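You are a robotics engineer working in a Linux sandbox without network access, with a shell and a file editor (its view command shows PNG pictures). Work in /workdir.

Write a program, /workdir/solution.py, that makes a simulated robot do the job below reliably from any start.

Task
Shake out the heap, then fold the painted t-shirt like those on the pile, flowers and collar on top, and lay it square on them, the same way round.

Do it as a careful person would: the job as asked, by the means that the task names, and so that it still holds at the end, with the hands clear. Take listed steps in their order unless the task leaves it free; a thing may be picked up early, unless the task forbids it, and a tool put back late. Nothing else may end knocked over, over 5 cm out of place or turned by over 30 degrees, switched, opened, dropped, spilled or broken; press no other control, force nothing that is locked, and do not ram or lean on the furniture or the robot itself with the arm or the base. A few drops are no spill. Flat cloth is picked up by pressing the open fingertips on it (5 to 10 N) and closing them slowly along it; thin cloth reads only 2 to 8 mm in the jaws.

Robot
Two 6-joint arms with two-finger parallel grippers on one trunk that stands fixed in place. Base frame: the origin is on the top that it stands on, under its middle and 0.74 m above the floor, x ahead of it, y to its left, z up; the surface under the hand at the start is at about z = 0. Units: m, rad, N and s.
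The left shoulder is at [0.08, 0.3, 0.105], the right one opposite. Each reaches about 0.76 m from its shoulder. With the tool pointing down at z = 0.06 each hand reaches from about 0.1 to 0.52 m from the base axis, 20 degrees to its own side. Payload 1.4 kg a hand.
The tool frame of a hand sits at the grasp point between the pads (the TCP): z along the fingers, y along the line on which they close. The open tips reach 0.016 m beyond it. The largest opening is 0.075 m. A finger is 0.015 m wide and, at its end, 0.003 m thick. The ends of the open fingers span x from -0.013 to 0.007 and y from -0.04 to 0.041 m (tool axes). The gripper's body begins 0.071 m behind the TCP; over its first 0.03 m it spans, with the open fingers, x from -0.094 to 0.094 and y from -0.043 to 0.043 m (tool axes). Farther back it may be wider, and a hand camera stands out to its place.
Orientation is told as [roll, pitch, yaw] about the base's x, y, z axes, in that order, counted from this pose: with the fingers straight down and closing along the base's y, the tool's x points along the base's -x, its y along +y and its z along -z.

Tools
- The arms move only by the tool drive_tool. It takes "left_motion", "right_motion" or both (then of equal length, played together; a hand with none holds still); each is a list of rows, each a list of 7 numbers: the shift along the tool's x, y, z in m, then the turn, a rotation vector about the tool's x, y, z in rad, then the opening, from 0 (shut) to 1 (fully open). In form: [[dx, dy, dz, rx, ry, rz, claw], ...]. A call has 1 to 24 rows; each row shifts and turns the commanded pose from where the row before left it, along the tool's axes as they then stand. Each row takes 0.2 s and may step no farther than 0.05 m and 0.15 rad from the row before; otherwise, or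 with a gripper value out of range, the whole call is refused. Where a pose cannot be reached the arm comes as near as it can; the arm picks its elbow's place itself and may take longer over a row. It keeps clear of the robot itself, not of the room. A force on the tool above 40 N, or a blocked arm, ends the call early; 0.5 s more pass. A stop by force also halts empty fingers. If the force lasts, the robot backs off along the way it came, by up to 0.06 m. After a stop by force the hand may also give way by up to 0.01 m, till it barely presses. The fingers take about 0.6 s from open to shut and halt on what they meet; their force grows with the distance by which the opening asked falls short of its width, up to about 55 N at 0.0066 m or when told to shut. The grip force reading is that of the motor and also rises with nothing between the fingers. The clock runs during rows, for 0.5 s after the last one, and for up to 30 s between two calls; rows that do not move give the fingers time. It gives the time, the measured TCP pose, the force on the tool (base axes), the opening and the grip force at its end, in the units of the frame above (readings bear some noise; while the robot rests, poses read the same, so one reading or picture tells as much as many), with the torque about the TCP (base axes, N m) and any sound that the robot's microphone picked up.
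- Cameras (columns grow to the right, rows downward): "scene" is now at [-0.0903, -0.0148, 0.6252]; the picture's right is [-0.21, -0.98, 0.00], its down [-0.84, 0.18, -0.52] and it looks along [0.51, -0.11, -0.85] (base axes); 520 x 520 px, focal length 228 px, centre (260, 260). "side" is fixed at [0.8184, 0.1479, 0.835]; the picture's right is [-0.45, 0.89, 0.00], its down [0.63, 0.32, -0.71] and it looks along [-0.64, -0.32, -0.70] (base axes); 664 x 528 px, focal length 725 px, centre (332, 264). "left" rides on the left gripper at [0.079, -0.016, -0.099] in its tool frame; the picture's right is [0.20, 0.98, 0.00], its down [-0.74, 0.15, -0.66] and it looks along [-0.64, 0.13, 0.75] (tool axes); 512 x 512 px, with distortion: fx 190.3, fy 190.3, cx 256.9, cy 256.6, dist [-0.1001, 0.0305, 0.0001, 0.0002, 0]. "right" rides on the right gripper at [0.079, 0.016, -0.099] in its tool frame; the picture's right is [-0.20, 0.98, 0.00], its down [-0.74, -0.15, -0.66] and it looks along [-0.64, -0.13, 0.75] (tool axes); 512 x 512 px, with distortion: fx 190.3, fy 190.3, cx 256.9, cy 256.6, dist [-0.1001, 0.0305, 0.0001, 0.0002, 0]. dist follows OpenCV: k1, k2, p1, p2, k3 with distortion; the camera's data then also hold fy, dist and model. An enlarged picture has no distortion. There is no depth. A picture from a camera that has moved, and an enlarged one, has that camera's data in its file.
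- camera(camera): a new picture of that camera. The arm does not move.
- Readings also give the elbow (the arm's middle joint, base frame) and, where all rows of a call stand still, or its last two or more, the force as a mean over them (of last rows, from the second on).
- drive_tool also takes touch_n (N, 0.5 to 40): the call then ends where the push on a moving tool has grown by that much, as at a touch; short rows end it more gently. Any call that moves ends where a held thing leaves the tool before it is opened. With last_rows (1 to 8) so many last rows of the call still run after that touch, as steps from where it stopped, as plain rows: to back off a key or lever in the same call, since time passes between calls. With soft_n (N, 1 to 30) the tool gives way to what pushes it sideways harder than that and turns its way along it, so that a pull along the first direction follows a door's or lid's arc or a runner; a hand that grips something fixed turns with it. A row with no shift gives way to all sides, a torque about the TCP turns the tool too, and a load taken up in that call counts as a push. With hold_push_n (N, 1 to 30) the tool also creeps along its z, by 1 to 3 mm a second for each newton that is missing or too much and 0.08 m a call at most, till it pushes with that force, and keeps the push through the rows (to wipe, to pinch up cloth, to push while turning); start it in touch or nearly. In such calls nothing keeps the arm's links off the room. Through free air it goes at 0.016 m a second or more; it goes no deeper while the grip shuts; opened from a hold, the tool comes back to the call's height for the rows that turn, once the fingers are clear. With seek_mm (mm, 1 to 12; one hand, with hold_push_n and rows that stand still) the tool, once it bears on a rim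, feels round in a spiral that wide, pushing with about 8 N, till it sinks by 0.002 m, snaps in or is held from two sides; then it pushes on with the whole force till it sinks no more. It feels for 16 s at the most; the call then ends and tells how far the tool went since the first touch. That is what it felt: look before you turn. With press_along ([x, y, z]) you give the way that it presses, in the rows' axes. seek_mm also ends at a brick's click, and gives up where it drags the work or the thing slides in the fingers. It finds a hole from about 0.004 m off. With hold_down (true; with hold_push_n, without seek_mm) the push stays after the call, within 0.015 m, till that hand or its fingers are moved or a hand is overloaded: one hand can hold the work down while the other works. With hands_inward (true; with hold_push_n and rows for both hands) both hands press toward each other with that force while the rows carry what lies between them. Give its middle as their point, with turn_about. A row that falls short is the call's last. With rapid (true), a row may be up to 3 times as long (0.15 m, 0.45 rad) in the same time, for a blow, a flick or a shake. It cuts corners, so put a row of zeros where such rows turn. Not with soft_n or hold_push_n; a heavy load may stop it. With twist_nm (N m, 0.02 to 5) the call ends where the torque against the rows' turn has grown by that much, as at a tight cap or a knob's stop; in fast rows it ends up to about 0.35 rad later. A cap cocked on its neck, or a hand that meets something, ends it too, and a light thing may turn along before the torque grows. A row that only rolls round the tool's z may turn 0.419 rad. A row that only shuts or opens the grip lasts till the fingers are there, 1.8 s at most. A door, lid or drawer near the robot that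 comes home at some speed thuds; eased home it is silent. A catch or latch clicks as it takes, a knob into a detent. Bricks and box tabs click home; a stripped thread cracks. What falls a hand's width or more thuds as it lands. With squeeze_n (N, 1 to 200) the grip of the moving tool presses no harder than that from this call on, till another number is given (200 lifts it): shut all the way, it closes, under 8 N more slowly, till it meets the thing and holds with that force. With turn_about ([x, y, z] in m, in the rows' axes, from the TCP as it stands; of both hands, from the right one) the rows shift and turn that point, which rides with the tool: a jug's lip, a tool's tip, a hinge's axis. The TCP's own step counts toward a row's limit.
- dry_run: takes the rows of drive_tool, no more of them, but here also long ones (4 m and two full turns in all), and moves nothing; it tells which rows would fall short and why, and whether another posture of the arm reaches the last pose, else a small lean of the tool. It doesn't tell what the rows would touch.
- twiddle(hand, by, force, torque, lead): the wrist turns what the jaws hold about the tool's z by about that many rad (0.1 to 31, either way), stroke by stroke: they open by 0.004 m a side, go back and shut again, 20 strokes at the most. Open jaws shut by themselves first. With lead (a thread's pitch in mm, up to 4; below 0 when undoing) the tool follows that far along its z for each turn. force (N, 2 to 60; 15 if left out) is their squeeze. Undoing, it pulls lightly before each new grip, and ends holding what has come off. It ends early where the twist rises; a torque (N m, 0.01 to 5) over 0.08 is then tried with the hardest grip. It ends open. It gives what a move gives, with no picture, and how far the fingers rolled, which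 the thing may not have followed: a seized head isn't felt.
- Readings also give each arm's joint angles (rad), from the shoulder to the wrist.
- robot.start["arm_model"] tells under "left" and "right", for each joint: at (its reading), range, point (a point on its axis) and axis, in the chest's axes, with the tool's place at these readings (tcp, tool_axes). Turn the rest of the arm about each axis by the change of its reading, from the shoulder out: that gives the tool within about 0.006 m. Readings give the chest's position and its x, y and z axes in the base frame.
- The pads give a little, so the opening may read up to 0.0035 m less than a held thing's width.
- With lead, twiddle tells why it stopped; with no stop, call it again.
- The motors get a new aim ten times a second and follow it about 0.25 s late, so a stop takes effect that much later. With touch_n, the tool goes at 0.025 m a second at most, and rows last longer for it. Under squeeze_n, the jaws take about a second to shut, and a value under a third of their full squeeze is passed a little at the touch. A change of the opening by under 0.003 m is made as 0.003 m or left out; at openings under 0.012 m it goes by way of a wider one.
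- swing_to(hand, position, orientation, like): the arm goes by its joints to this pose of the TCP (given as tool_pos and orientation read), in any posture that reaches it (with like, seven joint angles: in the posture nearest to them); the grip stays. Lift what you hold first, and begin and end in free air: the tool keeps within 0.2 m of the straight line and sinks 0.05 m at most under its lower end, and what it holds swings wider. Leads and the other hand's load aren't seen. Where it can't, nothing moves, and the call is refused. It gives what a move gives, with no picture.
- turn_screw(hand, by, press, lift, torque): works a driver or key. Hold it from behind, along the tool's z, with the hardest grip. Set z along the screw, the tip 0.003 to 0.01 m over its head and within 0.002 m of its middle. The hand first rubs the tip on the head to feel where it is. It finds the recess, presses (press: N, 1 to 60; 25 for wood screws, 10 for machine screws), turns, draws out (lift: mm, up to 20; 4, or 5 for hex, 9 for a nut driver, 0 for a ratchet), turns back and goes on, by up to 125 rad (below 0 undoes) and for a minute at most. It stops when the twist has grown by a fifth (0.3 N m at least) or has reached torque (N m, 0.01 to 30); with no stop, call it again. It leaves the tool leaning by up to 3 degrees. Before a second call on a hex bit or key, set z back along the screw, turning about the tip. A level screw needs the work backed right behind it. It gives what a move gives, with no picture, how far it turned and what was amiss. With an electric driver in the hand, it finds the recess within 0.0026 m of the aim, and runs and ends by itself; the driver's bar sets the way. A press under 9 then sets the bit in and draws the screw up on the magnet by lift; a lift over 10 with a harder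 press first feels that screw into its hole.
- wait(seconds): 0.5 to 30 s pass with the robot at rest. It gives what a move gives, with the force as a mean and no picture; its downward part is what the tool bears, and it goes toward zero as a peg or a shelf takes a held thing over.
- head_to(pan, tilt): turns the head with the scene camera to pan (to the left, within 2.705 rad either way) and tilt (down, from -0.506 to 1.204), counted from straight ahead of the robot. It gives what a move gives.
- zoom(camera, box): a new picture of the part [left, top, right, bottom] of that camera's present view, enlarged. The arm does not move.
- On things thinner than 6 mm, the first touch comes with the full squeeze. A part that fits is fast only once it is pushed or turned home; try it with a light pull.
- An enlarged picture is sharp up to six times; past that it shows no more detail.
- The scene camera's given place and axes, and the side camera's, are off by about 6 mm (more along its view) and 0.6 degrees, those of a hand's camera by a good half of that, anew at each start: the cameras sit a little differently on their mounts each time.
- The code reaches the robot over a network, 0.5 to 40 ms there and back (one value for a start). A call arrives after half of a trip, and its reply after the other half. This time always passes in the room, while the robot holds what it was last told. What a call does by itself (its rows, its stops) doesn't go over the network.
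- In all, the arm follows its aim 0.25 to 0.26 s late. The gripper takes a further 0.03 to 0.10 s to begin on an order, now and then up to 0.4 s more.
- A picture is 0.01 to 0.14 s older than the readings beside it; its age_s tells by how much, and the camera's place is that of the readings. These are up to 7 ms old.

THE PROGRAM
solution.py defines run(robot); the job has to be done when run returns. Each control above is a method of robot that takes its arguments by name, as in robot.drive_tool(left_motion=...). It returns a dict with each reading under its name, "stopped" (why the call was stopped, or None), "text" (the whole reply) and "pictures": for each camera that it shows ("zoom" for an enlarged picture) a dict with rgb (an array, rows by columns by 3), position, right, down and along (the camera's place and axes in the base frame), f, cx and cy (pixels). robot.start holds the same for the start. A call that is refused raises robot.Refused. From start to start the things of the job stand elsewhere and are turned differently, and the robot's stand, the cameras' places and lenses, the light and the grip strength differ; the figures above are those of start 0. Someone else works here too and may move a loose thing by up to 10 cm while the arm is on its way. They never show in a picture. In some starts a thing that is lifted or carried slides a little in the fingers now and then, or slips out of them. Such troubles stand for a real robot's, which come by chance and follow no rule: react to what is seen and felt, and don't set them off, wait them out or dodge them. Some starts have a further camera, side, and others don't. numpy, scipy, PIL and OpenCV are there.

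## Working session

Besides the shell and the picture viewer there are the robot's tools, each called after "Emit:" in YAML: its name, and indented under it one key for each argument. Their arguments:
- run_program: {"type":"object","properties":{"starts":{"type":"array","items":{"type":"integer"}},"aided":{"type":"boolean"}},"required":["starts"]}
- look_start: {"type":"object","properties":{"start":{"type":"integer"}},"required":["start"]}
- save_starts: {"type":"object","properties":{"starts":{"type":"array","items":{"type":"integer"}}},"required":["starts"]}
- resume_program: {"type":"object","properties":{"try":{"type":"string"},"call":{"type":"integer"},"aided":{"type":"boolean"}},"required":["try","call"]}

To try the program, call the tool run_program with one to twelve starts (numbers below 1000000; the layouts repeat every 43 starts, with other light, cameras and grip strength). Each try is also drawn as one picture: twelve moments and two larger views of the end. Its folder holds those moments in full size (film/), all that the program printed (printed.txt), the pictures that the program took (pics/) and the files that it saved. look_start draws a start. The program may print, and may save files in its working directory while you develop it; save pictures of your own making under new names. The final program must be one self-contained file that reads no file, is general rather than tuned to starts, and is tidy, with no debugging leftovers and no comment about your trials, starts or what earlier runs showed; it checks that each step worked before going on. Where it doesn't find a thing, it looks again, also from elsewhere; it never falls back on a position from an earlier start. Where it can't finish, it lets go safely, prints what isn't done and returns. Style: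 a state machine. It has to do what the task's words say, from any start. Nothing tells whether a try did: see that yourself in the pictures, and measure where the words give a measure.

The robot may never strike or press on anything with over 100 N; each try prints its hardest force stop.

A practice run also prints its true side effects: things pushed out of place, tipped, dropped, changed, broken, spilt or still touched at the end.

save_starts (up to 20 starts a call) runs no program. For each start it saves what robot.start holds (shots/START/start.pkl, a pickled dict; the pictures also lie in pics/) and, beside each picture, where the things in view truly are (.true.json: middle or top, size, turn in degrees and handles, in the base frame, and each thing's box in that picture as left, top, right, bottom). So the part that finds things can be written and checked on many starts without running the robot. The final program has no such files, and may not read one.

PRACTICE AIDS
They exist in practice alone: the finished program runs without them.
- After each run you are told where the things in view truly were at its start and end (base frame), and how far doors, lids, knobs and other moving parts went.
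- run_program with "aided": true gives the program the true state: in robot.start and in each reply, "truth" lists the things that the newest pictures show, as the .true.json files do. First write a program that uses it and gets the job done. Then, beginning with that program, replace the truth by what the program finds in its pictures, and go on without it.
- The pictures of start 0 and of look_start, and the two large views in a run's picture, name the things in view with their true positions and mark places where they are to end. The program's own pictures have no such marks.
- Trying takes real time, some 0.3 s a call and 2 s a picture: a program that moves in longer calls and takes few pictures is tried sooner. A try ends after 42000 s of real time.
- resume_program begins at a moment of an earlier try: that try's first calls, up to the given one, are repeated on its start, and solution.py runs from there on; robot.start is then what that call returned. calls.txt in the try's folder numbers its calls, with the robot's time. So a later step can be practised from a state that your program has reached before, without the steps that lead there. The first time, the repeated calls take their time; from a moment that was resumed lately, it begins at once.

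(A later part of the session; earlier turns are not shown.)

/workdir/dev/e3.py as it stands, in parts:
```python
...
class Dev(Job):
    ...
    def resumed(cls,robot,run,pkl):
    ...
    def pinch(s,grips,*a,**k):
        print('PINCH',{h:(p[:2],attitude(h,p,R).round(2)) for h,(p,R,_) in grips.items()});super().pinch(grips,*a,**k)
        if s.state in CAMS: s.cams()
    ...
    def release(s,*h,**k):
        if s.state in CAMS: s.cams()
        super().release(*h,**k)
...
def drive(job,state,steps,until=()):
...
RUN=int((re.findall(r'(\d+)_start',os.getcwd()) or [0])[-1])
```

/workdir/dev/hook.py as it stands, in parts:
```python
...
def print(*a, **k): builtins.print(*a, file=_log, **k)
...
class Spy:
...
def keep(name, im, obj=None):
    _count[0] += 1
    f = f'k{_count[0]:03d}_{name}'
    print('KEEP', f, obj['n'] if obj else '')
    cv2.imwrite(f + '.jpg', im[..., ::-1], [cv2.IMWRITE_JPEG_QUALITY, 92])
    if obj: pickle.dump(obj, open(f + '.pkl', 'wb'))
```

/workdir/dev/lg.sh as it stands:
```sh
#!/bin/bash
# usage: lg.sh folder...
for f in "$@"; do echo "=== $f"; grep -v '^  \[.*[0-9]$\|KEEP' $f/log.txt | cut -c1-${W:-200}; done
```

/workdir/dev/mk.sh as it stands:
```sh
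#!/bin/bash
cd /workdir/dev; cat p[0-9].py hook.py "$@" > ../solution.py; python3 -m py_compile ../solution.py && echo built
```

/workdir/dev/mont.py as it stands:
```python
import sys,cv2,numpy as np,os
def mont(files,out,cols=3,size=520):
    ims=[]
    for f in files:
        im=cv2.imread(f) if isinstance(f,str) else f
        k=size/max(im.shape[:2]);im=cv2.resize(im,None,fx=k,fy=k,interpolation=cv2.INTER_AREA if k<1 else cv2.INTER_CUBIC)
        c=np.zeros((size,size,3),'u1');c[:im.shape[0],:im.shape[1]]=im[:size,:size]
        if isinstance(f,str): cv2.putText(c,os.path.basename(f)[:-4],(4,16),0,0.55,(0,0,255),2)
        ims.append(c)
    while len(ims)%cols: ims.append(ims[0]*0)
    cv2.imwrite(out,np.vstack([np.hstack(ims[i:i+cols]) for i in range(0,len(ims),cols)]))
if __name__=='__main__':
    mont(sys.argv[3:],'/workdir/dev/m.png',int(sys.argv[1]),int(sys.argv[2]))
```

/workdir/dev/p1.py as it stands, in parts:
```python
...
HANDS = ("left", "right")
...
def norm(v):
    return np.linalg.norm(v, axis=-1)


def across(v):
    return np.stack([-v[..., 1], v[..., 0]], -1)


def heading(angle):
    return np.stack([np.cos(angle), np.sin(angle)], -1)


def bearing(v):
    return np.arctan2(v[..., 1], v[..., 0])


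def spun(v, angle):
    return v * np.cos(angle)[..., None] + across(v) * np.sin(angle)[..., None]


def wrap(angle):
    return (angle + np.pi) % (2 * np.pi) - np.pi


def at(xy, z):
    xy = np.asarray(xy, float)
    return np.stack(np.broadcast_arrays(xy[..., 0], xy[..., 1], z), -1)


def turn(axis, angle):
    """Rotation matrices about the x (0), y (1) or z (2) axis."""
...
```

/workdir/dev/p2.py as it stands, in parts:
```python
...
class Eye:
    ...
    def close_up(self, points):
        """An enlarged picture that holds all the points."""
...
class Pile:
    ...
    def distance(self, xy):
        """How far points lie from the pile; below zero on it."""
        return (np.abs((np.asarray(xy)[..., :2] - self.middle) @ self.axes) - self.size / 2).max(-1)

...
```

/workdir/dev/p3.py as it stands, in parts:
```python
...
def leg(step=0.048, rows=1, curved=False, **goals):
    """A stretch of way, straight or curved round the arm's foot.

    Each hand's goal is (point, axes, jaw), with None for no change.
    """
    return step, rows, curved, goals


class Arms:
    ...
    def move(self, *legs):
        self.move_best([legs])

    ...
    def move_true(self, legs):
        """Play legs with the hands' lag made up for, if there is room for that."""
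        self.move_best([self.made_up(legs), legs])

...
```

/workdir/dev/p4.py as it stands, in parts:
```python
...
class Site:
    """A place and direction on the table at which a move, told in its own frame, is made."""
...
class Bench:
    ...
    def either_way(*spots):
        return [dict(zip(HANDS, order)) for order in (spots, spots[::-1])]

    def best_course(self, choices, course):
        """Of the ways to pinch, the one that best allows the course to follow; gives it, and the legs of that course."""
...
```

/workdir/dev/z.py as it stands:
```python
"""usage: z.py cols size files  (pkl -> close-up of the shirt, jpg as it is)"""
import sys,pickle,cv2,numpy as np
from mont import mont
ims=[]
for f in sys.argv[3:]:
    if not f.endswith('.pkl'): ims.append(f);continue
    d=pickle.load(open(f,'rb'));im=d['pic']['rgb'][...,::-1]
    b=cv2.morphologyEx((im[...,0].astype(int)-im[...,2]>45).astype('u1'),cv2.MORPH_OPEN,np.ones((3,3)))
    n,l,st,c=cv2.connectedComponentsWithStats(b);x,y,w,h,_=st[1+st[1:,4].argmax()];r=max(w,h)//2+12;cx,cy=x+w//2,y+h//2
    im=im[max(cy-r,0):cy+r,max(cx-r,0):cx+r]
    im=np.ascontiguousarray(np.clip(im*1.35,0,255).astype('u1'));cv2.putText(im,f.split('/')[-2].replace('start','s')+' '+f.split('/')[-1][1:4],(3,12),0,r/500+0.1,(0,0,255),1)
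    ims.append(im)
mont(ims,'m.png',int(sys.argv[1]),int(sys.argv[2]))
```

```bash
cd /workdir/dev && ./mk.sh e3.py r.py && cat hook.py v.sh last2.sh rect.py fr.py && ls ../runs | tail -20
```

```text
built


# ================================================================ development hooks
import builtins, os, re, time, pickle
np.set_printoptions(precision=3, suppress=True, linewidth=220)
_log = open('log.txt', 'w', buffering=1)
def print(*a, **k): builtins.print(*a, file=_log, **k)
START = int(re.findall(r'start(\d+)', os.getcwd())[-1])
class Spy:
    def __init__(s, robot):
        s._r = robot; s.start = robot.start; s.Refused = robot.Refused; s.n = 0; s.clock = 0; s.truth = robot.start.get('truth'); s.t0 = time.time()
    def __getattr__(s, name):
        def call(**k):
            t = time.time(); out = getattr(s._r, name)(**k); s.n += 1
            if out.get('truth'): s.truth = out['truth']
            if 'clock' in out:
                extra = [l for l in out['text'].split('\n') if not l.startswith(('left_', 'right_', 'chest', 'clock', 'head', 'stops so')) and 'joints allow' not in l]
                hs = [h for h in HANDS if h + '_motion' in k]
                print(f'  [{s.n} {name} wall {time.time()-t:.0f} dt {out["clock"]-s.clock:.1f} t {out["clock"]}]', *[f'{h[0].upper()} {out[h+"_tool_pos"]} F{out[h+"_wrist_force"]} w {out[h+"_grip_width"]}' for h in hs], *(['!!', extra] if extra else []))
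                s.clock = out['clock']
            return out
        return call
    def shirt(s):
        return next((t for t in s.truth or [] if t['name'].startswith('painted t')), None)
_count = [0]
def keep(name, im, obj=None):
    _count[0] += 1
    f = f'k{_count[0]:03d}_{name}'
    print('KEEP', f, obj['n'] if obj else '')
    cv2.imwrite(f + '.jpg', im[..., ::-1], [cv2.IMWRITE_JPEG_QUALITY, 92])
    if obj: pickle.dump(obj, open(f + '.pkl', 'wb'))
#!/bin/bash
# usage: v.sh run  (log without calls, and all kept pictures)
cd /workdir/dev; W=${W:-260} ./lg.sh ../runs/$1* | grep -v '^TRUTH\|^LOOK\|^FINAL'
fs=(); for f in ../runs/$1*/k*.jpg; do p=${f%.jpg}.pkl; if [ -f $p ] && [[ $f != *inspect* ]]; then fs+=($p); else fs+=($f); fi; done
python3 z.py ${C:-3} ${S:-400} "${fs[@]:${F:-0}}"
#!/bin/bash
# usage: last2.sh cx cy half z n runs...   (the last n zooms of each run, rectified)
cd /workdir/dev; a="$1 $2 $3 $4"; n=$5; shift 5; fs=()
for r in "$@"; do d=$(basename ../runs/$r*); python3 rect.py $d $a $(ls ../runs/$d/pics | grep zoom.png | tail -$n | sed 's/.png//'); cp m.png /tmp/r_$r.png; fs+=(/tmp/r_$r.png); done
python3 - "${fs[@]}" <<'P'
import cv2,sys,numpy as np
ims=[cv2.imread(f) for f in sys.argv[1:]];t=[im[:520,520*i:520*i+520] for im in ims for i in range(3) if im[:520,520*i:520*i+520].any()]
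from mont import mont
mont(t,'m.png',4,390)
P
"""usage: rect.py run cx cy half z pics...  (rectified pictures with a 5 cm grid)"""
exec(open('lib.py').read())
import sys,json
from mont import mont
run=sys.argv[1];cx,cy,h,z=map(float,sys.argv[2:6]);err=load(f'../runs/{run}/cal.pkl')['err'];g=Grid((cx-h,cx+h),(cy-h,cy+h),h/260);ims=[]
for n in sys.argv[6:]:
    p=json.load(open(f'../runs/{run}/pics/{n}.json'));p={k:np.array(v) if isinstance(v,list) else v for k,v in p.items()};p['rgb']=cv2.imread(f'../runs/{run}/pics/{n}.png')
    im=np.clip(top_view(p,g,z,err)[0]*1.4,0,255).astype('u1')
    for x in np.arange(0,0.8,0.05):
        for y in np.arange(-0.5,0.5,0.05):
            c=g.cell(np.array([x,y]))[::-1].astype(int).tolist();cv2.circle(im,c,2,(0,0,255),-1)
            if round(x*20)%2==0 and round(y*20)%2==0: cv2.putText(im,'%.1f,%.1f'%(x,y),c,0,0.35,(0,0,0),1)
    ims.append(im)
mont(ims,'m.png',3,520)
"""Run the built resume program on the kinematic stand-in, with the picture of the pkl named."""
import sys,os,pickle
from fake import Fake
st=int(sys.argv[1].split('start')[1].split('/')[0]);d=f'/tmp/{sys.argv[2] if len(sys.argv)>2 else "000"}_start{st}';os.makedirs(d,exist_ok=True);os.chdir(d)
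for f in os.listdir(d): os.remove(f)
sys.path.insert(0,'/workdir');import solution
k=pickle.load(open(f'/workdir/runs/{sys.argv[1]}.pkl','rb'))
r=Fake(st);r.o=dict(k['arms']['reply']);r.o['truth']=k['truth'];r.start=dict(r.o)
c=pickle.load(open(f'/workdir/runs/{sys.argv[1].split("/")[0]}/cal.pkl','rb'))
r.zoom=lambda **_:dict(pictures={'zoom':k['pic']},text='');r.pic=c['whole']
solution.run(r);solution._log.flush();print(open('log.txt').read())
027_start21
028_start21
029_start21
030_start21
031_start21
032_start21
033_start21
034_start21
035_start21
036_start21
037_start21
038_start21
039_start21
040_start21
041_start21
042_start21
043_start21
044_start21
045_start21
046_start21
```

Emit:
resume_program:
  try: "042_start21"
  call: 159
  aided: true

```text
start 21: the program ran to its end; ended at 283 s after 11 calls; force stops 0; side effects: none; picture: runs/047_start21/film.png
truly, at the start (base frame, m): painted t-shirt middle [0.194, 0.111, 0.028], its own corners (two of the hem, then the upper outer ends) [[0.147, 0.065, 0.002], [0.237, 0.048, 0.002], [0.276, 0.061, 0.001], [0.1, 0.112, 0.001]], the middle of its top edge [0.26, 0.188, 0.002], 20% lying open; folded blue t-shirt middle [0.613, 0.212, 0.031], turned -176.0 degrees; folded blue t-shirt middle [0.619, 0.207, 0.01], turned -178.0 degrees
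truly, at the end (base frame, m): painted t-shirt middle [0.351, -0.088, 0.015], its own corners (two of the hem, then the upper outer ends) [[0.394, -0.141, 0.016], [0.365, -0.185, 0.009], [0.326, -0.114, 0.016], [0.469, 0.004, 0.001]], the middle of its top edge [0.391, -0.191, 0.002], 32% lying open; folded blue t-shirt middle [0.617, 0.208, 0.031], turned -176.0 degrees; folded blue t-shirt middle [0.623, 0.204, 0.01], turned -179.0 degrees; teal painted ornament middle [0.522, -0.405, 0.59], turned 180.0 degrees; pink painted ornament middle [0.412, -0.405, 0.56], turned -110.0 degrees
```

```bash
cd /workdir/dev && C=3 S=480 ./v.sh 047
```

```text
=== ../runs/047_start21
STATE judge call 160 t 0 wall 2
BOX [ 0.375 -0.121] 209.0 [0.19  0.24  0.937]
STATE stack call 161 t 0 wall 5
WAYS [[ 0.359 -0.246  0.025  0.503 -0.174  0.025]
 [ 0.34  -0.211  0.11   0.484 -0.139  0.11 ]
 [ 0.279 -0.099  0.167  0.42  -0.022  0.172]
 [ 0.236 -0.02   0.167  0.377  0.057  0.172]
 [ 0.283 -0.107  0.138  0.426 -0.032  0.142]
 [ 0.316 -0.167  0.069  0.46  -0.095  0.071]
 [ 0.335 -0.202  0.035  0.479 -0.13   0.035]]
  course 5.8 3.1 0.0 [[0.7, 0.2, 0.2], [0.1, -0.3, 1.8]]
WAYS [[ 0.503 -0.174  0.025  0.359 -0.246  0.025]
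 [ 0.484 -0.139  0.11   0.34  -0.211  0.11 ]
 [ 0.42  -0.022  0.172  0.279 -0.099  0.167]
 [ 0.377  0.057  0.172  0.236 -0.02   0.167]
 [ 0.426 -0.032  0.142  0.283 -0.107  0.138]
 [ 0.46  -0.095  0.071  0.316 -0.167  0.069]
 [ 0.479 -0.13   0.035  0.335 -0.202  0.035]]
  course 7.8 1.7 0.0 [[0.8, 0.2, 0.2], [-0.2, -0.1, 0.6]]
WAYS [[ 0.359 -0.246  0.025  0.503 -0.174  0.025]
 [ 0.34  -0.211  0.11   0.484 -0.139  0.11 ]
 [ 0.279 -0.099  0.167  0.42  -0.022  0.172]
 [ 0.236 -0.02   0.167  0.377  0.057  0.172]
 [ 0.283 -0.107  0.138  0.426 -0.032  0.142]
 [ 0.316 -0.167  0.069  0.46  -0.095  0.071]
 [ 0.335 -0.202  0.035  0.479 -0.13   0.035]]
  course 9.4 2.6 0.0 [[0.8, 0.1, 0.1], [0.2, -0.4, -1.2]]
PINCH {'left': (array([ 0.366, -0.242]), array([0.71, 0.18, 0.21])), 'right': (array([ 0.496, -0.178]), array([ 0.07, -0.31,  1.79]))}
ATT [array([0.7, 0.2, 0.2]), array([ 0.1, -0.3,  1.9])]
STATE judge call 169 t 280.3 wall 124
BOX [ 0.382 -0.078] 209.0 [0.244 0.219 0.835]
```

View /workdir/dev/m.png

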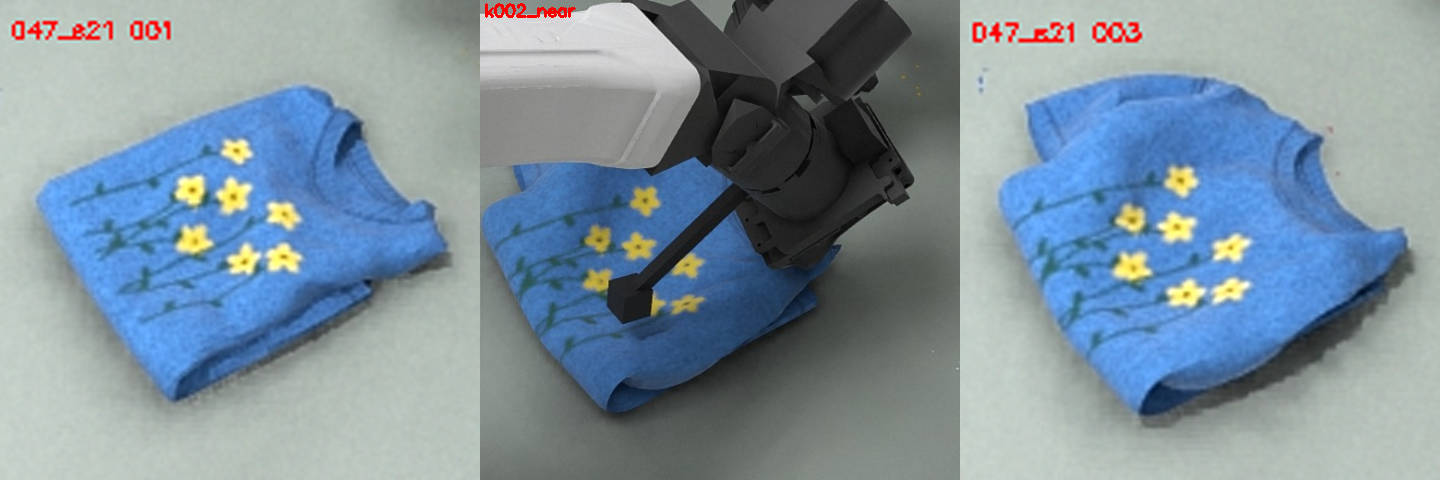

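```bash
cd /workdir/dev && for r in 022 024 026 028 030 033 035 036 037 039 040; do echo $r $(ls ../runs/$r*/ | grep '^k.*jpg' | tr '\n' ' '); done; cat z.py; python3 z.py 4 380 ../runs/026*/k*.jpg ../runs/033*/k*.jpg ../runs/040*/k*.jpg
```

```text
022 k001_fold_half.jpg k002_stack.jpg
024 k001_stack.jpg
026 k001_stack.jpg k002_cams.jpg k003_carry.jpg k004_cams.jpg k005_inspect.jpg
028
030 k001_fold_half.jpg k002_cams.jpg k003_cams.jpg k004_stack.jpg k005_cams.jpg k006_carry.jpg k007_cams.jpg k008_inspect.jpg
033 k001_stack.jpg k002_cams.jpg k003_carry.jpg k004_cams.jpg k005_inspect.jpg
035 k001_judge.jpg k002_judge.jpg k003_cams.jpg k004_cams.jpg k005_judge.jpg
036 k001_judge.jpg k002_carry.jpg k003_cams.jpg k004_carry.jpg k005_judge.jpg
037 k001_judge.jpg k002_carry.jpg k003_cams.jpg k004_carry.jpg k005_judge.jpg
039 k001_judge.jpg k002_cams.jpg k003_carry.jpg k004_near.jpg k005_cams.jpg k006_inspect.jpg
040 k001_judge.jpg k002_carry.jpg k003_carry.jpg k004_carry.jpg k005_near.jpg k006_inspect.jpg
"""usage: z.py cols size files  (pkl -> close-up of the shirt, jpg as it is)"""
import sys,pickle,cv2,numpy as np
from mont import mont
ims=[]
for f in sys.argv[3:]:
    if not f.endswith('.pkl'): ims.append(f);continue
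    d=pickle.load(open(f,'rb'));im=d['pic']['rgb'][...,::-1]
    b=cv2.morphologyEx((im[...,0].astype(int)-im[...,2]>45).astype('u1'),cv2.MORPH_OPEN,np.ones((3,3)))
    n,l,st,c=cv2.connectedComponentsWithStats(b);x,y,w,h,_=st[1+st[1:,4].argmax()];r=max(w,h)//2+12;cx,cy=x+w//2,y+h//2
    im=im[max(cy-r,0):cy+r,max(cx-r,0):cx+r]
    im=np.ascontiguousarray(np.clip(im*1.35,0,255).astype('u1'));cv2.putText(im,f.split('/')[-2].replace('start','s')+' '+f.split('/')[-1][1:4],(3,12),0,r/500+0.1,(0,0,255),1)
    ims.append(im)
mont(ims,'m.png',int(sys.argv[1]),int(sys.argv[2]))
```

View /workdir/dev/m.png

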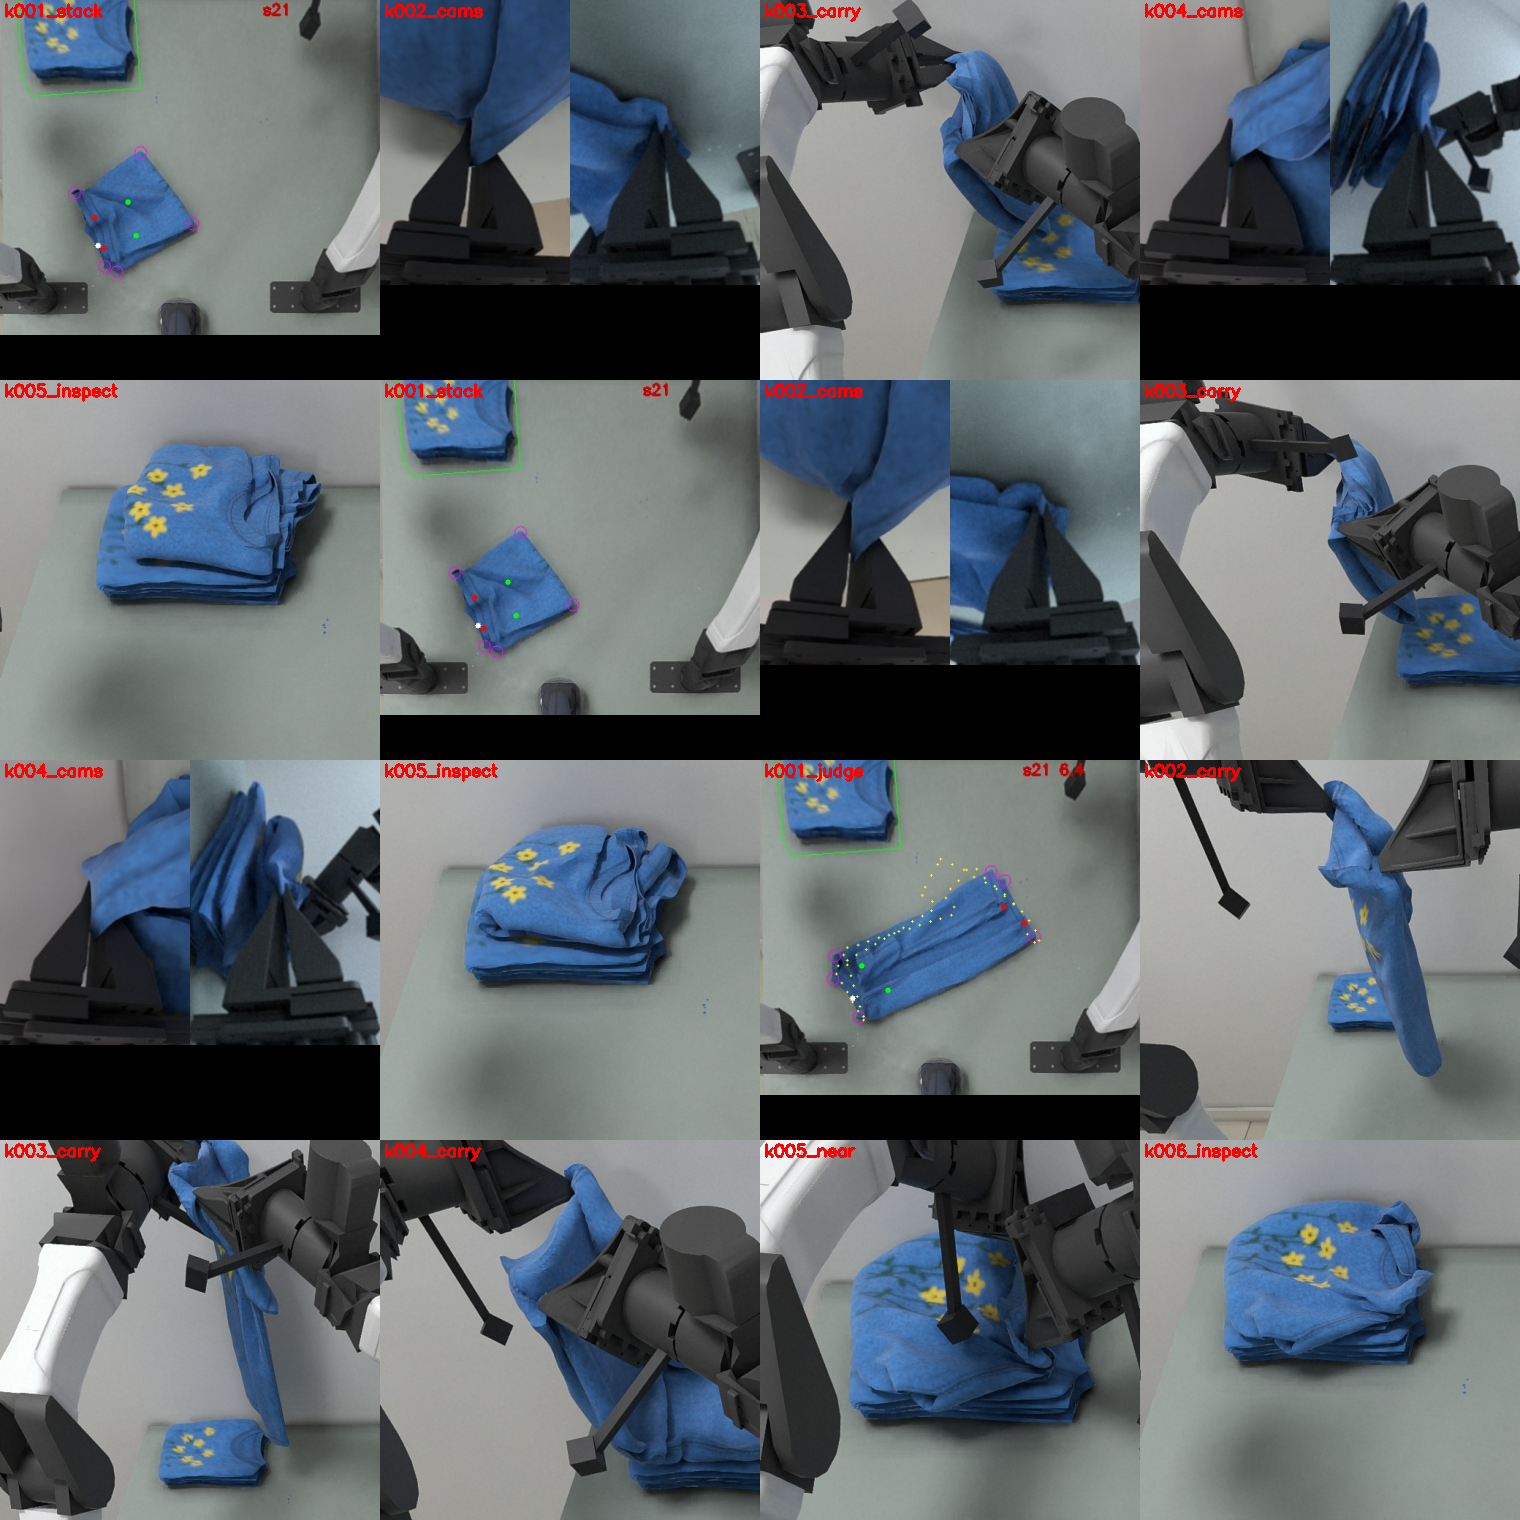

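```bash
cd /workdir/dev && python3 z.py 5 320 ../runs/036*/k*.jpg ../runs/037*/k*.jpg ../runs/039*/k*.jpg ../runs/030*/k00[468]*.jpg
```

```text
(no output)
```

View /workdir/dev/m.png

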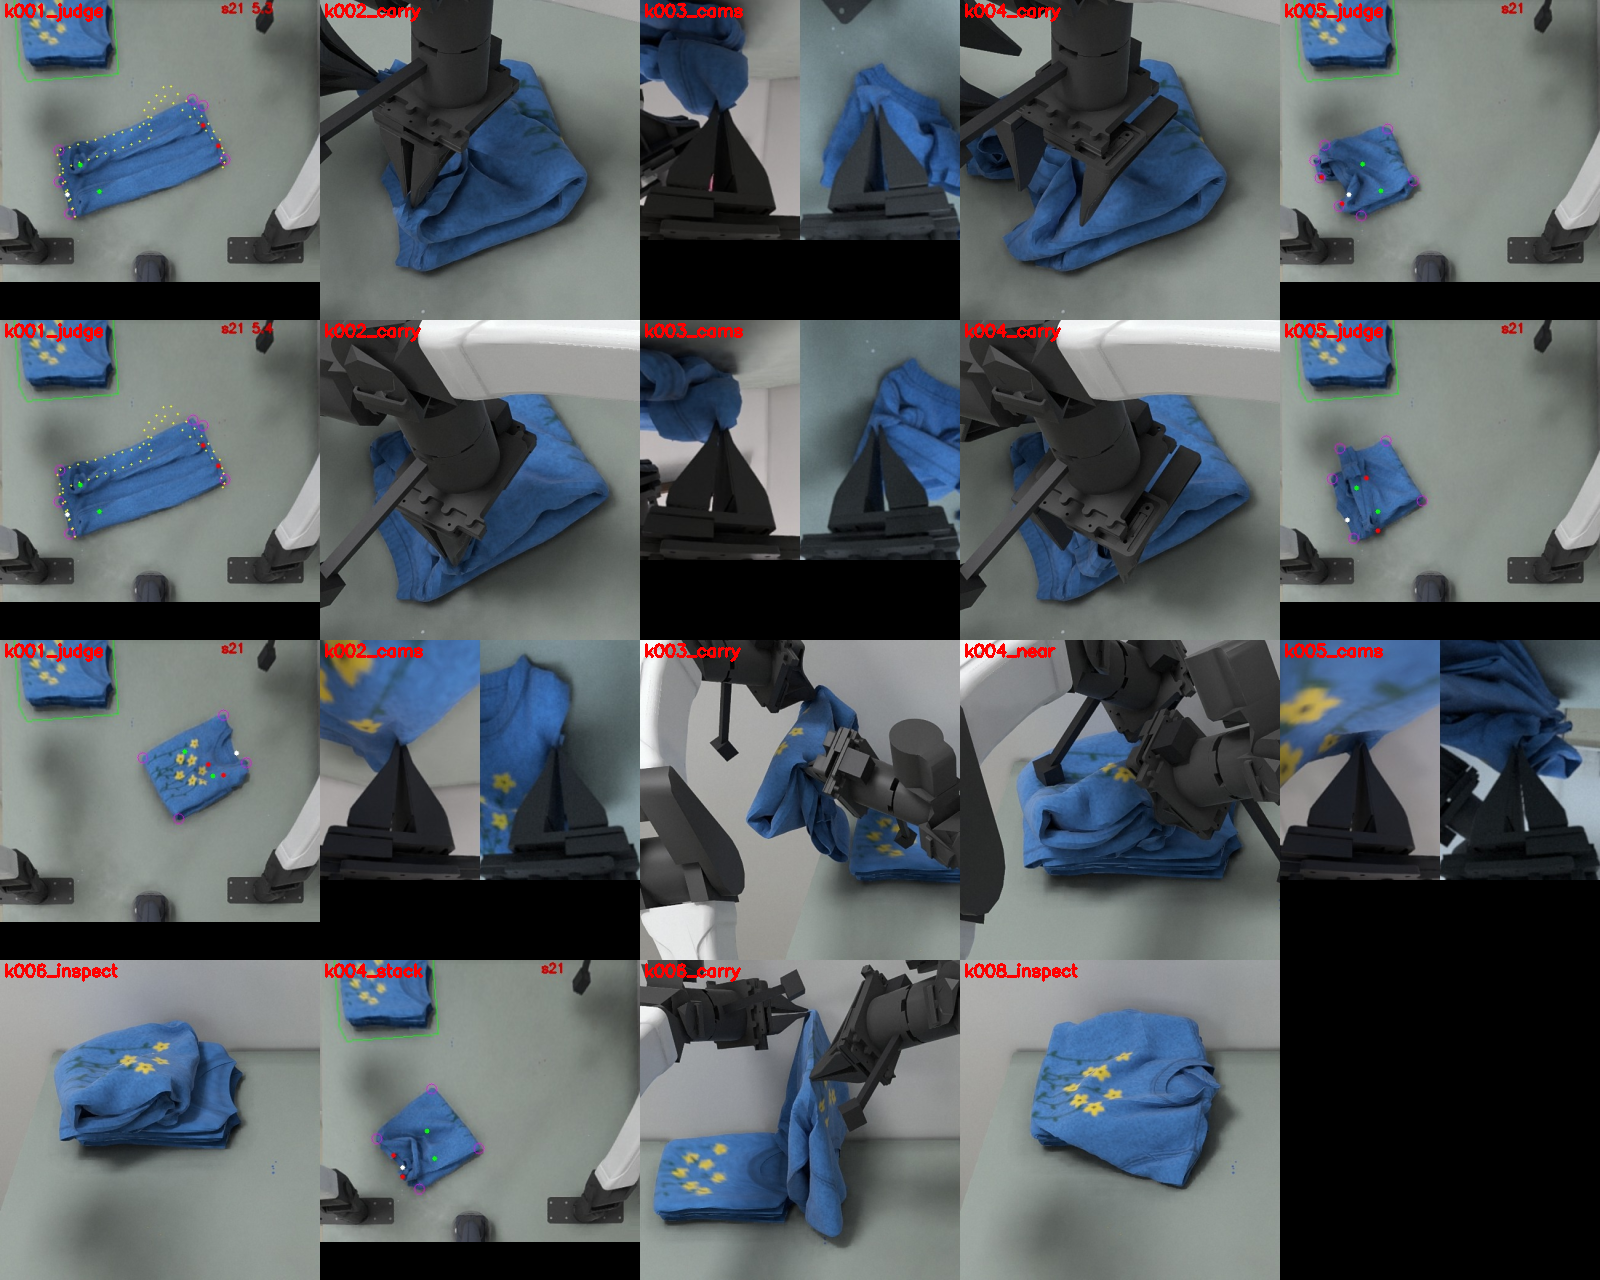

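```bash
cd /workdir/dev && cat > r.py <<'E'
CAMS=()
class T(Dev):
    def near(s,p,r=0.2):
        keep('near',s.eye.close_up([at(p[:2],0.03)+[x,y,0] for x in(-r,r) for y in(-r,r)])['rgb'])
    def stack(self):
        box=self.box;frame=box.frame;pile=self.pile
        goal=Site(pile.middle,frame.angle+wrap(pile.angle-frame.angle));pc=across(heading(pile.angle))
        if norm(frame.origin-pile.middle)<0.15: return self.finish()
        spots=[(frame([side*(box.width-0.025),-box.length+0.018,0]),-self.collar) for side in(-1,1)]
        entry=pile.middle+0.29*pc
        poses=[(frame.origin,frame.angle,0.025)]+[(frame.origin+f*(entry-frame.origin),frame.angle+min(2*f,1)*(goal.angle-frame.angle),0.025) for f in(0.33,0.67,1)]
        poses+=[(pile.middle+d*pc,goal.angle,z) for d,z in((0.25,0.075),(0.2,0.085),(0.14,0.075),(0.09,0.068))]
        def course(grips):
            ways={h:np.array([Site(o,a)([*spun(g.point[:2]-frame.origin,-frame.angle),z]) for o,a,z in poses]) for h,g in grips.items()}
            print('WAYS',np.hstack(list(ways.values())))
            return ways,{h:[turn(2,a-frame.angle)@g.axes for _,a,_ in poses] for h,g in grips.items()}
        grips,legs=self.best_course(self.grips(*self.either_way(*spots),slack=0.9),course)
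        self.pinch(grips,0.04)
        self.arms.move(*legs[:3]);self.near(entry)
        self.arms.move(*legs[3:-1]);self.near(entry)
        self.arms.move_true(legs[-1:])
        self.release(*HANDS)
        return self.inspect
class U(T):
    def stack(self):
        box=self.box;frame=box.frame;pile=self.pile;pc=across(heading(pile.angle))
        grips,cost=self.grips({'left':(frame([0,-box.length+0.018,0]),-self.collar)},slack=0.7)[0];g=grips['left']
        a0=frame.angle;a1=a0+wrap(pile.angle-a0);T_=0.18
        p0=g.point[:2]+T_*self.collar;p1=pile.middle+(T_-box.length+0.018)*pc
        c=p1+0.14*pc;t=np.linspace(0,1,9)[:,None];P=(1-t)**2*p0+2*t*(1-t)*c+t*t*p1;A=bearing((1-t)*(c-p0)+t*(p1-c))+np.pi/2;A=a0+wrap(A-a0)
        P=np.vstack([[p0]*4,P]);A=np.r_[np.linspace(a0,A[0],5)[:-1],A]
        H=P-T_*across(heading(A));d=pile.distance(H)
        z=np.interp(d,[-0.06,0.02,0.1],[0.11,0.11,0.025]);z[-3:]=[0.09,0.075,0.065]
        print(np.c_[H,z,np.degrees(A)])
        self.pinch(grips,0.04)
        legs=[leg(0.03,left=(at(h,zz),turn(2,a-a0)@g.axes,None)) for h,zz,a in zip(H,z,A)][1:]
        self.arms.move(*legs[:4]);self.near(H[4])
        self.arms.move(*legs[4:8]);self.near(H[8])
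        self.arms.move_true(legs[8:])
        self.release('left')
        return self.inspect
def run(robot):
    job=(T if RUN%2==0 else U).resumed(Spy(robot),'042_start21','k005_judge')
    drive(job,job.judge,3)
E
./mk.sh e3.py r.py && python3 fr.py 042_start21/k005_judge 048 | cut -c1-220 && python3 fr.py 042_start21/k005_judge 049 | cut -c1-220
```

```text
built
STATE judge call 160 t 0 wall 2
TRUTH [[0.392, -0.137, 0.015], [0.364, -0.18, 0.006], [0.372, -0.17, 0.019], [0.396, -0.141, 0.012]] [0.428, -0.234, 0.002] 0.3 0.039
LOOK judge  area 0.046 pile [0.623 0.218] 184
KEEP k001_judge 161
BOX [ 0.375 -0.121] 209.0 [0.19  0.24  0.937]
STATE stack call 161 t 0 wall 2
WAYS [[ 0.387  0.002  0.025  0.265 -0.065  0.025]
 [ 0.51   0.011  0.025  0.374 -0.02   0.025]
 [ 0.617  0.02   0.025  0.478  0.009  0.025]
 [ 0.706  0.036  0.025  0.567  0.025  0.025]
 [ 0.703  0.076  0.075  0.564  0.065  0.075]
 [ 0.699  0.126  0.085  0.56   0.115  0.085]
 [ 0.695  0.185  0.075  0.556  0.175  0.075]
 [ 0.691  0.235  0.068  0.552  0.225  0.068]]
  course 0.9 18.6 0.045 [[0.0, 0.2, -1.8], [0.0, -0.0, -0.2]]
WAYS [[ 0.387  0.002  0.025  0.265 -0.065  0.025]
 [ 0.51   0.011  0.025  0.374 -0.02   0.025]
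 [ 0.617  0.02   0.025  0.478  0.009  0.025]
 [ 0.706  0.036  0.025  0.567  0.025  0.025]
 [ 0.703  0.076  0.075  0.564  0.065  0.075]
 [ 0.699  0.126  0.085  0.56   0.115  0.085]
 [ 0.695  0.185  0.075  0.556  0.175  0.075]
 [ 0.691  0.235  0.068  0.552  0.225  0.068]]
  course 1.5 16.1 0.024 [[-0.0, 0.2, -1.4], [0.0, -0.0, -1.7]]
WAYS [[ 0.387  0.002  0.025  0.265 -0.065  0.025]
 [ 0.51   0.011  0.025  0.374 -0.02   0.025]
 [ 0.617  0.02   0.025  0.478  0.009  0.025]
 [ 0.706  0.036  0.025  0.567  0.025  0.025]
 [ 0.703  0.076  0.075  0.564  0.065  0.075]
 [ 0.699  0.126  0.085  0.56   0.115  0.085]
 [ 0.695  0.185  0.075  0.556  0.175  0.075]
 [ 0.691  0.235  0.068  0.552  0.225  0.068]]
  course 1.8 13.4 0.008 [[0.0, 0.1, 1.2], [0.0, 0.1, -1.7]]
PINCH {'left': (array([0.387, 0.002]), array([0.04, 0.1 , 1.2 ])), 'right': (array([ 0.265, -0.065]), array([ 0.02,  0.1 , -1.75]))}
  [162 drive_tool wall 0 dt 3.9 t 3.9] L [0.3841, -0.0008, 0.0742] F[-2.2, -0.9, -2.7] w 0.04 R [0.2732, -0.0596, 0.0711] F[-0.4, 0.4, -0.3] w 0.04
  [lag [-0. -0. -4.] [-6. -6.  4.] tip [0.387 0.003 0.059] [ 0.271 -0.059  0.051] 0
  [163 drive_tool wall 0 dt 1.7 t 5.6] L [0.377, 0.0027, 0.016] F[-2.2, -0.9, -2.7] w 0.04 R [0.258, -0.0693, 0.016] F[-0.4, 0.4, -0.3] w 0.04
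  [lag [ -0.  -1. -24.] [ -6.  -6. -12.] tip [0.379 0.007 0.001] [ 0.255 -0.069 -0.004] 0
  [164 drive_tool wall 0 dt 2.3 t 7.9] L [0.3761, 0.0031, 0.016] F[-2.2, -0.9, -2.7] w 0.003 R [0.2569, -0.0697, 0.016] F[-0.4, 0.4, -0.3] w 0.003
  [lag [ -0.  -1. -26.] [ -6.  -6. -13.] tip [0.378 0.007 0.001] [ 0.253 -0.069 -0.004] 0
  [165 drive_tool wall 0 dt 1.1 t 9.0] L [0.3839, -0.001, 0.0442] F[-2.2, -0.9, -2.7] w 0.003 R [0.2673, -0.0658, 0.0411] F[-0.4, 0.4, -0.3] w 0.003
  [lag [-0. -1. -4.] [-6. -6.  4.] tip [0.387 0.002 0.029] [ 0.265 -0.065  0.021] 0
  faults [0.005] {'left': array([0.71, 0.04, 0.02]), 'right': array([0.57, 0.03, 0.02])}
  [166 drive_tool wall 0 dt 3.5 t 12.5] L [0.696, 0.0371, 0.0386] F[-2.2, -0.9, -2.7] w 0.003 R [0.5653, 0.0149, 0.0275] F[-0.4, 0.4, -0.3] w 0.003
  [lag [-0.  2. -4.] [-7. -4.  4.] tip [0.707 0.034 0.029] [0.574 0.029 0.021] 0
KEEP k002_near 
  faults [0.005] {'left': array([0.69, 0.19, 0.08]), 'right': array([0.56, 0.18, 0.08])}
  [168 drive_tool wall 0 dt 2.5 t 15.0] L [0.6865, 0.1885, 0.0899] F[-2.2, -0.9, -2.7] w 0.003 R [0.5646, 0.1639, 0.0746] F[-0.4, 0.4, -0.3] w 0.003
  [lag [-2.  2. -5.] [-8. -4.  4.] tip [0.696 0.183 0.08 ] [0.564 0.179 0.071] 0
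KEEP k003_near 
  [170 drive_tool wall 0 dt 1.1 t 16.1] L [0.6827, 0.2394, 0.08] F[-2.2, -0.9, -2.7] w 0.003 R [0.5491, 0.2101, 0.0745] F[-0.4, 0.4, -0.3] w 0.003
  [lag [-2.  2. -5.] [-8. -4.  4.] tip [0.692 0.235 0.068] [0.552 0.225 0.068] 0
  [171 drive_tool wall 0 dt 1.9 t 18.0] L [0.6666, 0.2639, 0.1354] F[-2.2, -0.9, -2.7] w 0.03 R [0.5311, 0.1717, 0.1199] F[-0.4, 0.4, -0.3] w 0.03
  [lag [-2.  2. -5.] [-8. -4.  4.] tip [0.675 0.26  0.123] [0.534 0.187 0.114] 0
STATE inspect call 171 t 18.0 wall 4
  [172 drive_tool wall 0 dt 2.1 t 20.1] L [0.3577, 0.3236, 0.1768] F[-2.2, -0.9, -2.7] w 0.03 R [0.5783, -0.1987, 0.1703] F[-0.4, 0.4, -0.3] w 0.03
  [lag [-3. -0. -6.] [-5. -4.  4.] tip [0.361 0.33  0.161] [ 0.589 -0.192  0.157] 0
FINAL {'name': 'painted t-shirt', 'centre': [0.367, -0.118, 0.014], 'corners': [[0.398, 0.016, 0.009], [0.238, -0.07, 0.015], [0.347, -0.264, 0.017], [0.493, -0.197, 0.013]], 'top_z': 0.039, 'own_corners': [[0.392, -0.13
  own [array([0.256, 0.337, 0.015]), array([0.288, 0.378, 0.006]), array([0.279, 0.368, 0.019]), array([0.253, 0.341, 0.012]), array([0.228, 0.436, 0.002])]
KEEP k004_inspect 173

STATE judge call 160 t 0 wall 2
TRUTH [[0.392, -0.137, 0.015], [0.364, -0.18, 0.006], [0.372, -0.17, 0.019], [0.396, -0.141, 0.012]] [0.428, -0.234, 0.002] 0.3 0.039
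LOOK judge  area 0.046 pile [0.623 0.218] 184
KEEP k001_judge 161
BOX [ 0.375 -0.121] 209.0 [0.19  0.24  0.937]
STATE stack call 161 t 0 wall 2
[[  0.326  -0.032   0.025 209.055]
 [  0.384  -0.011   0.025 189.307]
 [  0.446  -0.012   0.025 169.56 ]
 [  0.504  -0.033   0.025 149.812]
 [  0.551  -0.073   0.025 130.065]
 [  0.597  -0.019   0.025 133.097]
 [  0.635   0.034   0.055 136.772]
 [  0.662   0.087   0.109 141.277]
 [  0.678   0.139   0.11  146.852]
 [  0.683   0.19    0.11  153.774]
 [  0.674   0.239   0.09  162.309]
 [  0.651   0.283   0.075 172.571]
 [  0.615   0.32    0.065 184.295]]
PINCH {'left': (array([ 0.326, -0.032]), array([ 0.  , -0.  , -1.23]))}
  [162 drive_tool wall 0 dt 1.9 t 1.9] L [0.3251, -0.0336, 0.076] F[-2.2, -0.9, -2.7] w 0.04
  [lag [ 0. -1. -4.] tip [ 0.326 -0.031  0.059] 0
  [163 drive_tool wall 0 dt 1.7 t 3.6] L [0.3249, -0.0272, 0.016] F[-2.2, -0.9, -2.7] w 0.04
  [lag [  0.  -1. -21.] tip [ 0.325 -0.024 -0.001] 0
  [164 drive_tool wall 0 dt 2.3 t 5.9] L [0.3248, -0.0264, 0.016] F[-2.2, -0.9, -2.7] w 0.003
  [lag [  0.  -1. -23.] tip [ 0.325 -0.023 -0.001] 0
  [165 drive_tool wall 0 dt 1.1 t 7.0] L [0.3253, -0.0342, 0.046] F[-2.2, -0.9, -2.7] w 0.003
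  [lag [ 0. -1. -4.] tip [ 0.326 -0.031  0.029] 0
  [166 drive_tool wall 0 dt 2.9 t 9.9] L [0.542, -0.0729, 0.0409] F[-2.2, -0.9, -2.7] w 0.003
  [lag [ 0.  1. -4.] tip [ 0.551 -0.074  0.029] 0
KEEP k002_near 
  [168 drive_tool wall 0 dt 2.7 t 12.6] L [0.6684, 0.1343, 0.1246] F[-2.2, -0.9, -2.7] w 0.003
  [lag [-1.  2. -5.] tip [0.679 0.137 0.115] 0
KEEP k003_near 
  [170 drive_tool wall 0 dt 2.1 t 14.7] L [0.6102, 0.3151, 0.0798] F[-2.2, -0.9, -2.7] w 0.003
  [lag [-3.  1. -6.] tip [0.616 0.321 0.066] 0
  [171 drive_tool wall 0 dt 1.7 t 16.4] L [0.5924, 0.3142, 0.1399] F[-2.2, -0.9, -2.7] w 0.03
  [lag [-3.  2. -6.] tip [0.599 0.32  0.126] 0
STATE inspect call 171 t 16.4 wall 2
  [172 drive_tool wall 0 dt 1.1 t 17.5] L [0.3577, 0.3236, 0.1768] F[-2.2, -0.9, -2.7] w 0.03
  [lag [-3. -0. -6.] tip [0.361 0.33  0.161] 0
FINAL {'name': 'painted t-shirt', 'centre': [0.367, -0.118, 0.014], 'corners': [[0.398, 0.016, 0.009], [0.238, -0.07, 0.015], [0.347, -0.264, 0.017], [0.493, -0.197, 0.013]], 'top_z': 0.039, 'own_corners': [[0.392, -0.13
  own [array([0.256, 0.337, 0.015]), array([0.288, 0.378, 0.006]), array([0.279, 0.368, 0.019]), array([0.253, 0.341, 0.012]), array([0.228, 0.436, 0.002])]
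KEEP k004_inspect 173
```

Emit:
resume_program:
  try: "042_start21"
  call: 159
  aided: true

```text
start 21: the program ran to its end; ended at 284 s after 13 calls; force stops 0; side effects: none; picture: runs/048_start21/film.png
truly, at the start (base frame, m): painted t-shirt middle [0.194, 0.111, 0.028], its own corners (two of the hem, then the upper outer ends) [[0.147, 0.065, 0.002], [0.237, 0.048, 0.002], [0.276, 0.061, 0.001], [0.1, 0.112, 0.001]], the middle of its top edge [0.26, 0.188, 0.002], 20% lying open; folded blue t-shirt middle [0.613, 0.212, 0.031], turned -176.0 degrees; folded blue t-shirt middle [0.619, 0.207, 0.01], turned -178.0 degrees
truly, at the end (base frame, m): painted t-shirt middle [0.629, 0.137, 0.043], its own corners (two of the hem, then the upper outer ends) [[0.643, 0.106, 0.032], [0.598, 0.092, 0.008], [0.61, 0.094, 0.031], [0.647, 0.106, 0.032]], the middle of its top edge [0.643, 0.021, 0.002], 28% lying open; folded blue t-shirt middle [0.615, 0.24, 0.031], turned -177.0 degrees; folded blue t-shirt middle [0.621, 0.223, 0.01], turned -179.0 degrees; teal painted ornament middle [0.522, -0.405, 0.59], turned 180.0 degrees; pink painted ornament middle [0.412, -0.405, 0.56], turned -110.0 degrees
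```

Emit:
resume_program:
  try: "042_start21"
  call: 159
  aided: true

```text
start 21: the program ran to its end; ended at 279 s after 13 calls; force stops 0; side effects: none; picture: runs/049_start21/film.png
truly, at the start (base frame, m): painted t-shirt middle [0.194, 0.111, 0.028], its own corners (two of the hem, then the upper outer ends) [[0.147, 0.065, 0.002], [0.237, 0.048, 0.002], [0.276, 0.061, 0.001], [0.1, 0.112, 0.001]], the middle of its top edge [0.26, 0.188, 0.002], 20% lying open; folded blue t-shirt middle [0.613, 0.212, 0.031], turned -176.0 degrees; folded blue t-shirt middle [0.619, 0.207, 0.01], turned -178.0 degrees
truly, at the end (base frame, m): painted t-shirt middle [0.663, 0.233, 0.053], its own corners (two of the hem, then the upper outer ends) [[0.698, 0.217, 0.053], [0.657, 0.167, 0.054], [0.65, 0.178, 0.071], [0.703, 0.213, 0.051]], the middle of its top edge [0.686, 0.106, 0.041], 26% lying open; folded blue t-shirt middle [0.617, 0.215, 0.031], turned -175.0 degrees; folded blue t-shirt middle [0.623, 0.206, 0.01], turned -178.0 degrees; teal painted ornament middle [0.522, -0.405, 0.59], turned 180.0 degrees; pink painted ornament middle [0.412, -0.405, 0.56], turned -110.0 degrees
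```

```bash
cd /workdir/dev && W=230 ./lg.sh ../runs/048* | grep -v '^TRUTH\|^LOOK\|^ \[ 0\|WAYS'; W=230 ./lg.sh ../runs/049* | grep -v '^TRUTH\|^LOOK\|^ \[ '; grep -h 'w 0.00' ../runs/048*/log.txt ../runs/049*/log.txt | cut -c1-200; python3 z.py 3 500 ../runs/048*/k00[2-9]*.jpg ../runs/049*/k00[2-9]*.jpg
```

```text
=== ../runs/048_start21
STATE judge call 160 t 0 wall 2
BOX [ 0.375 -0.121] 209.0 [0.19  0.24  0.936]
STATE stack call 161 t 0 wall 4
  course 0.9 18.5 0.045 [[0.0, 0.2, -1.8], [0.0, -0.0, -0.2]]
  course 1.5 16.1 0.004 [[-0.0, 0.2, -1.4], [0.0, -0.0, -1.7]]
  course 1.8 13.4 0.008 [[0.0, 0.1, 1.2], [0.0, 0.1, -1.7]]
PINCH {'left': (array([0.387, 0.002]), array([-0.03,  0.21, -1.41])), 'right': (array([ 0.265, -0.065]), array([ 0.  , -0.  , -1.74]))}
STATE inspect call 171 t 281.9 wall 161
FINAL {'name': 'painted t-shirt', 'centre': [0.629, 0.137, 0.043], 'corners': [[0.707, 0.242, 0.061], [0.528, 0.228, 0.056], [0.555, 0.022, 0.014], [0.719, 0.03, 0.009]], 'top_z': 0.075, 'own_corners': [[0.643, 0.106, 0.032], [0.5
  own [array([-0.012,  0.113,  0.032]), array([0.034, 0.124, 0.008]), array([0.022, 0.123, 0.031]), array([-0.016,  0.114,  0.032]), array([-0.006,  0.198,  0.002])]
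=== ../runs/049_start21
STATE judge call 160 t 0 wall 2
BOX [ 0.375 -0.121] 209.0 [0.19  0.24  0.936]
STATE stack call 161 t 0 wall 4
[[  0.326  -0.032   0.025 208.811]
PINCH {'left': (array([ 0.326, -0.032]), array([ 0.  , -0.  , -1.22]))}
STATE inspect call 171 t 277.7 wall 118
FINAL {'name': 'painted t-shirt', 'centre': [0.663, 0.233, 0.053], 'corners': [[0.699, 0.364, 0.04], [0.558, 0.276, 0.053], [0.6, 0.099, 0.055], [0.749, 0.141, 0.034]], 'top_z': 0.086, 'own_corners': [[0.698, 0.217, 0.053], [0.657
  own [array([-0.075,  0.007,  0.053]), array([-0.031,  0.054,  0.054]), array([-0.024,  0.042,  0.071]), array([-0.08 ,  0.011,  0.051]), array([-0.055,  0.117,  0.041])]
  [164 drive_tool wall 32 dt 2.4 t 271.0] L [0.3954, -0.0039, 0.024] F[-1.6, 1.8, 6.5] w 0.007 R [0.2794, -0.0527, 0.0269] F[-2.1, -0.6, 13.4] w 0.0056
  [165 drive_tool wall 17 dt 1.3 t 272.3] L [0.3871, -0.0006, 0.0443] F[-6.6, 2.4, -1.6] w 0.0067 R [0.2747, -0.0631, 0.0389] F[1.7, 0.5, -1.0] w 0.0052
  [166 drive_tool wall 33 dt 3.6 t 275.9] L [0.6866, 0.0333, 0.0352] F[-5.1, 3.4, 0.1] w 0.0067 R [0.5639, 0.0187, 0.041] F[1.0, 1.0, 1.9] w 0.0052
  [168 drive_tool wall 25 dt 2.7 t 278.6] L [0.6828, 0.1896, 0.0835] F[9.2, 0.5, 0.4] w 0.0063 R [0.5684, 0.1571, 0.0802] F[-5.2, -5.0, -0.2] w 0.0052
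  [170 drive_tool wall 12 dt 1.3 t 279.9] L [0.68, 0.2436, 0.0826] F[4.1, 0.3, -0.2] w 0.0063 R [0.5598, 0.2086, 0.08] F[-5.5, -5.3, -0.9] w 0.0052
  [164 drive_tool wall 19 dt 2.3 t 266.7] L [0.3267, -0.0379, 0.0247] F[1.7, -2.5, 9.1] w 0.0074
  [165 drive_tool wall 9 dt 1.2 t 267.9] L [0.3236, -0.0333, 0.0442] F[-1.1, 0.2, -1.6] w 0.0067
  [166 drive_tool wall 22 dt 3.0 t 270.9] L [0.5404, -0.0717, 0.0443] F[4.1, -3.7, 1.0] w 0.0063
  [168 drive_tool wall 23 dt 2.8 t 273.7] L [0.6628, 0.133, 0.1149] F[7.4, -3.5, 1.4] w 0.0063
  [170 drive_tool wall 20 dt 2.2 t 275.9] L [0.6157, 0.3129, 0.0853] F[8.8, 0.2, 2.0] w 0.0063
```

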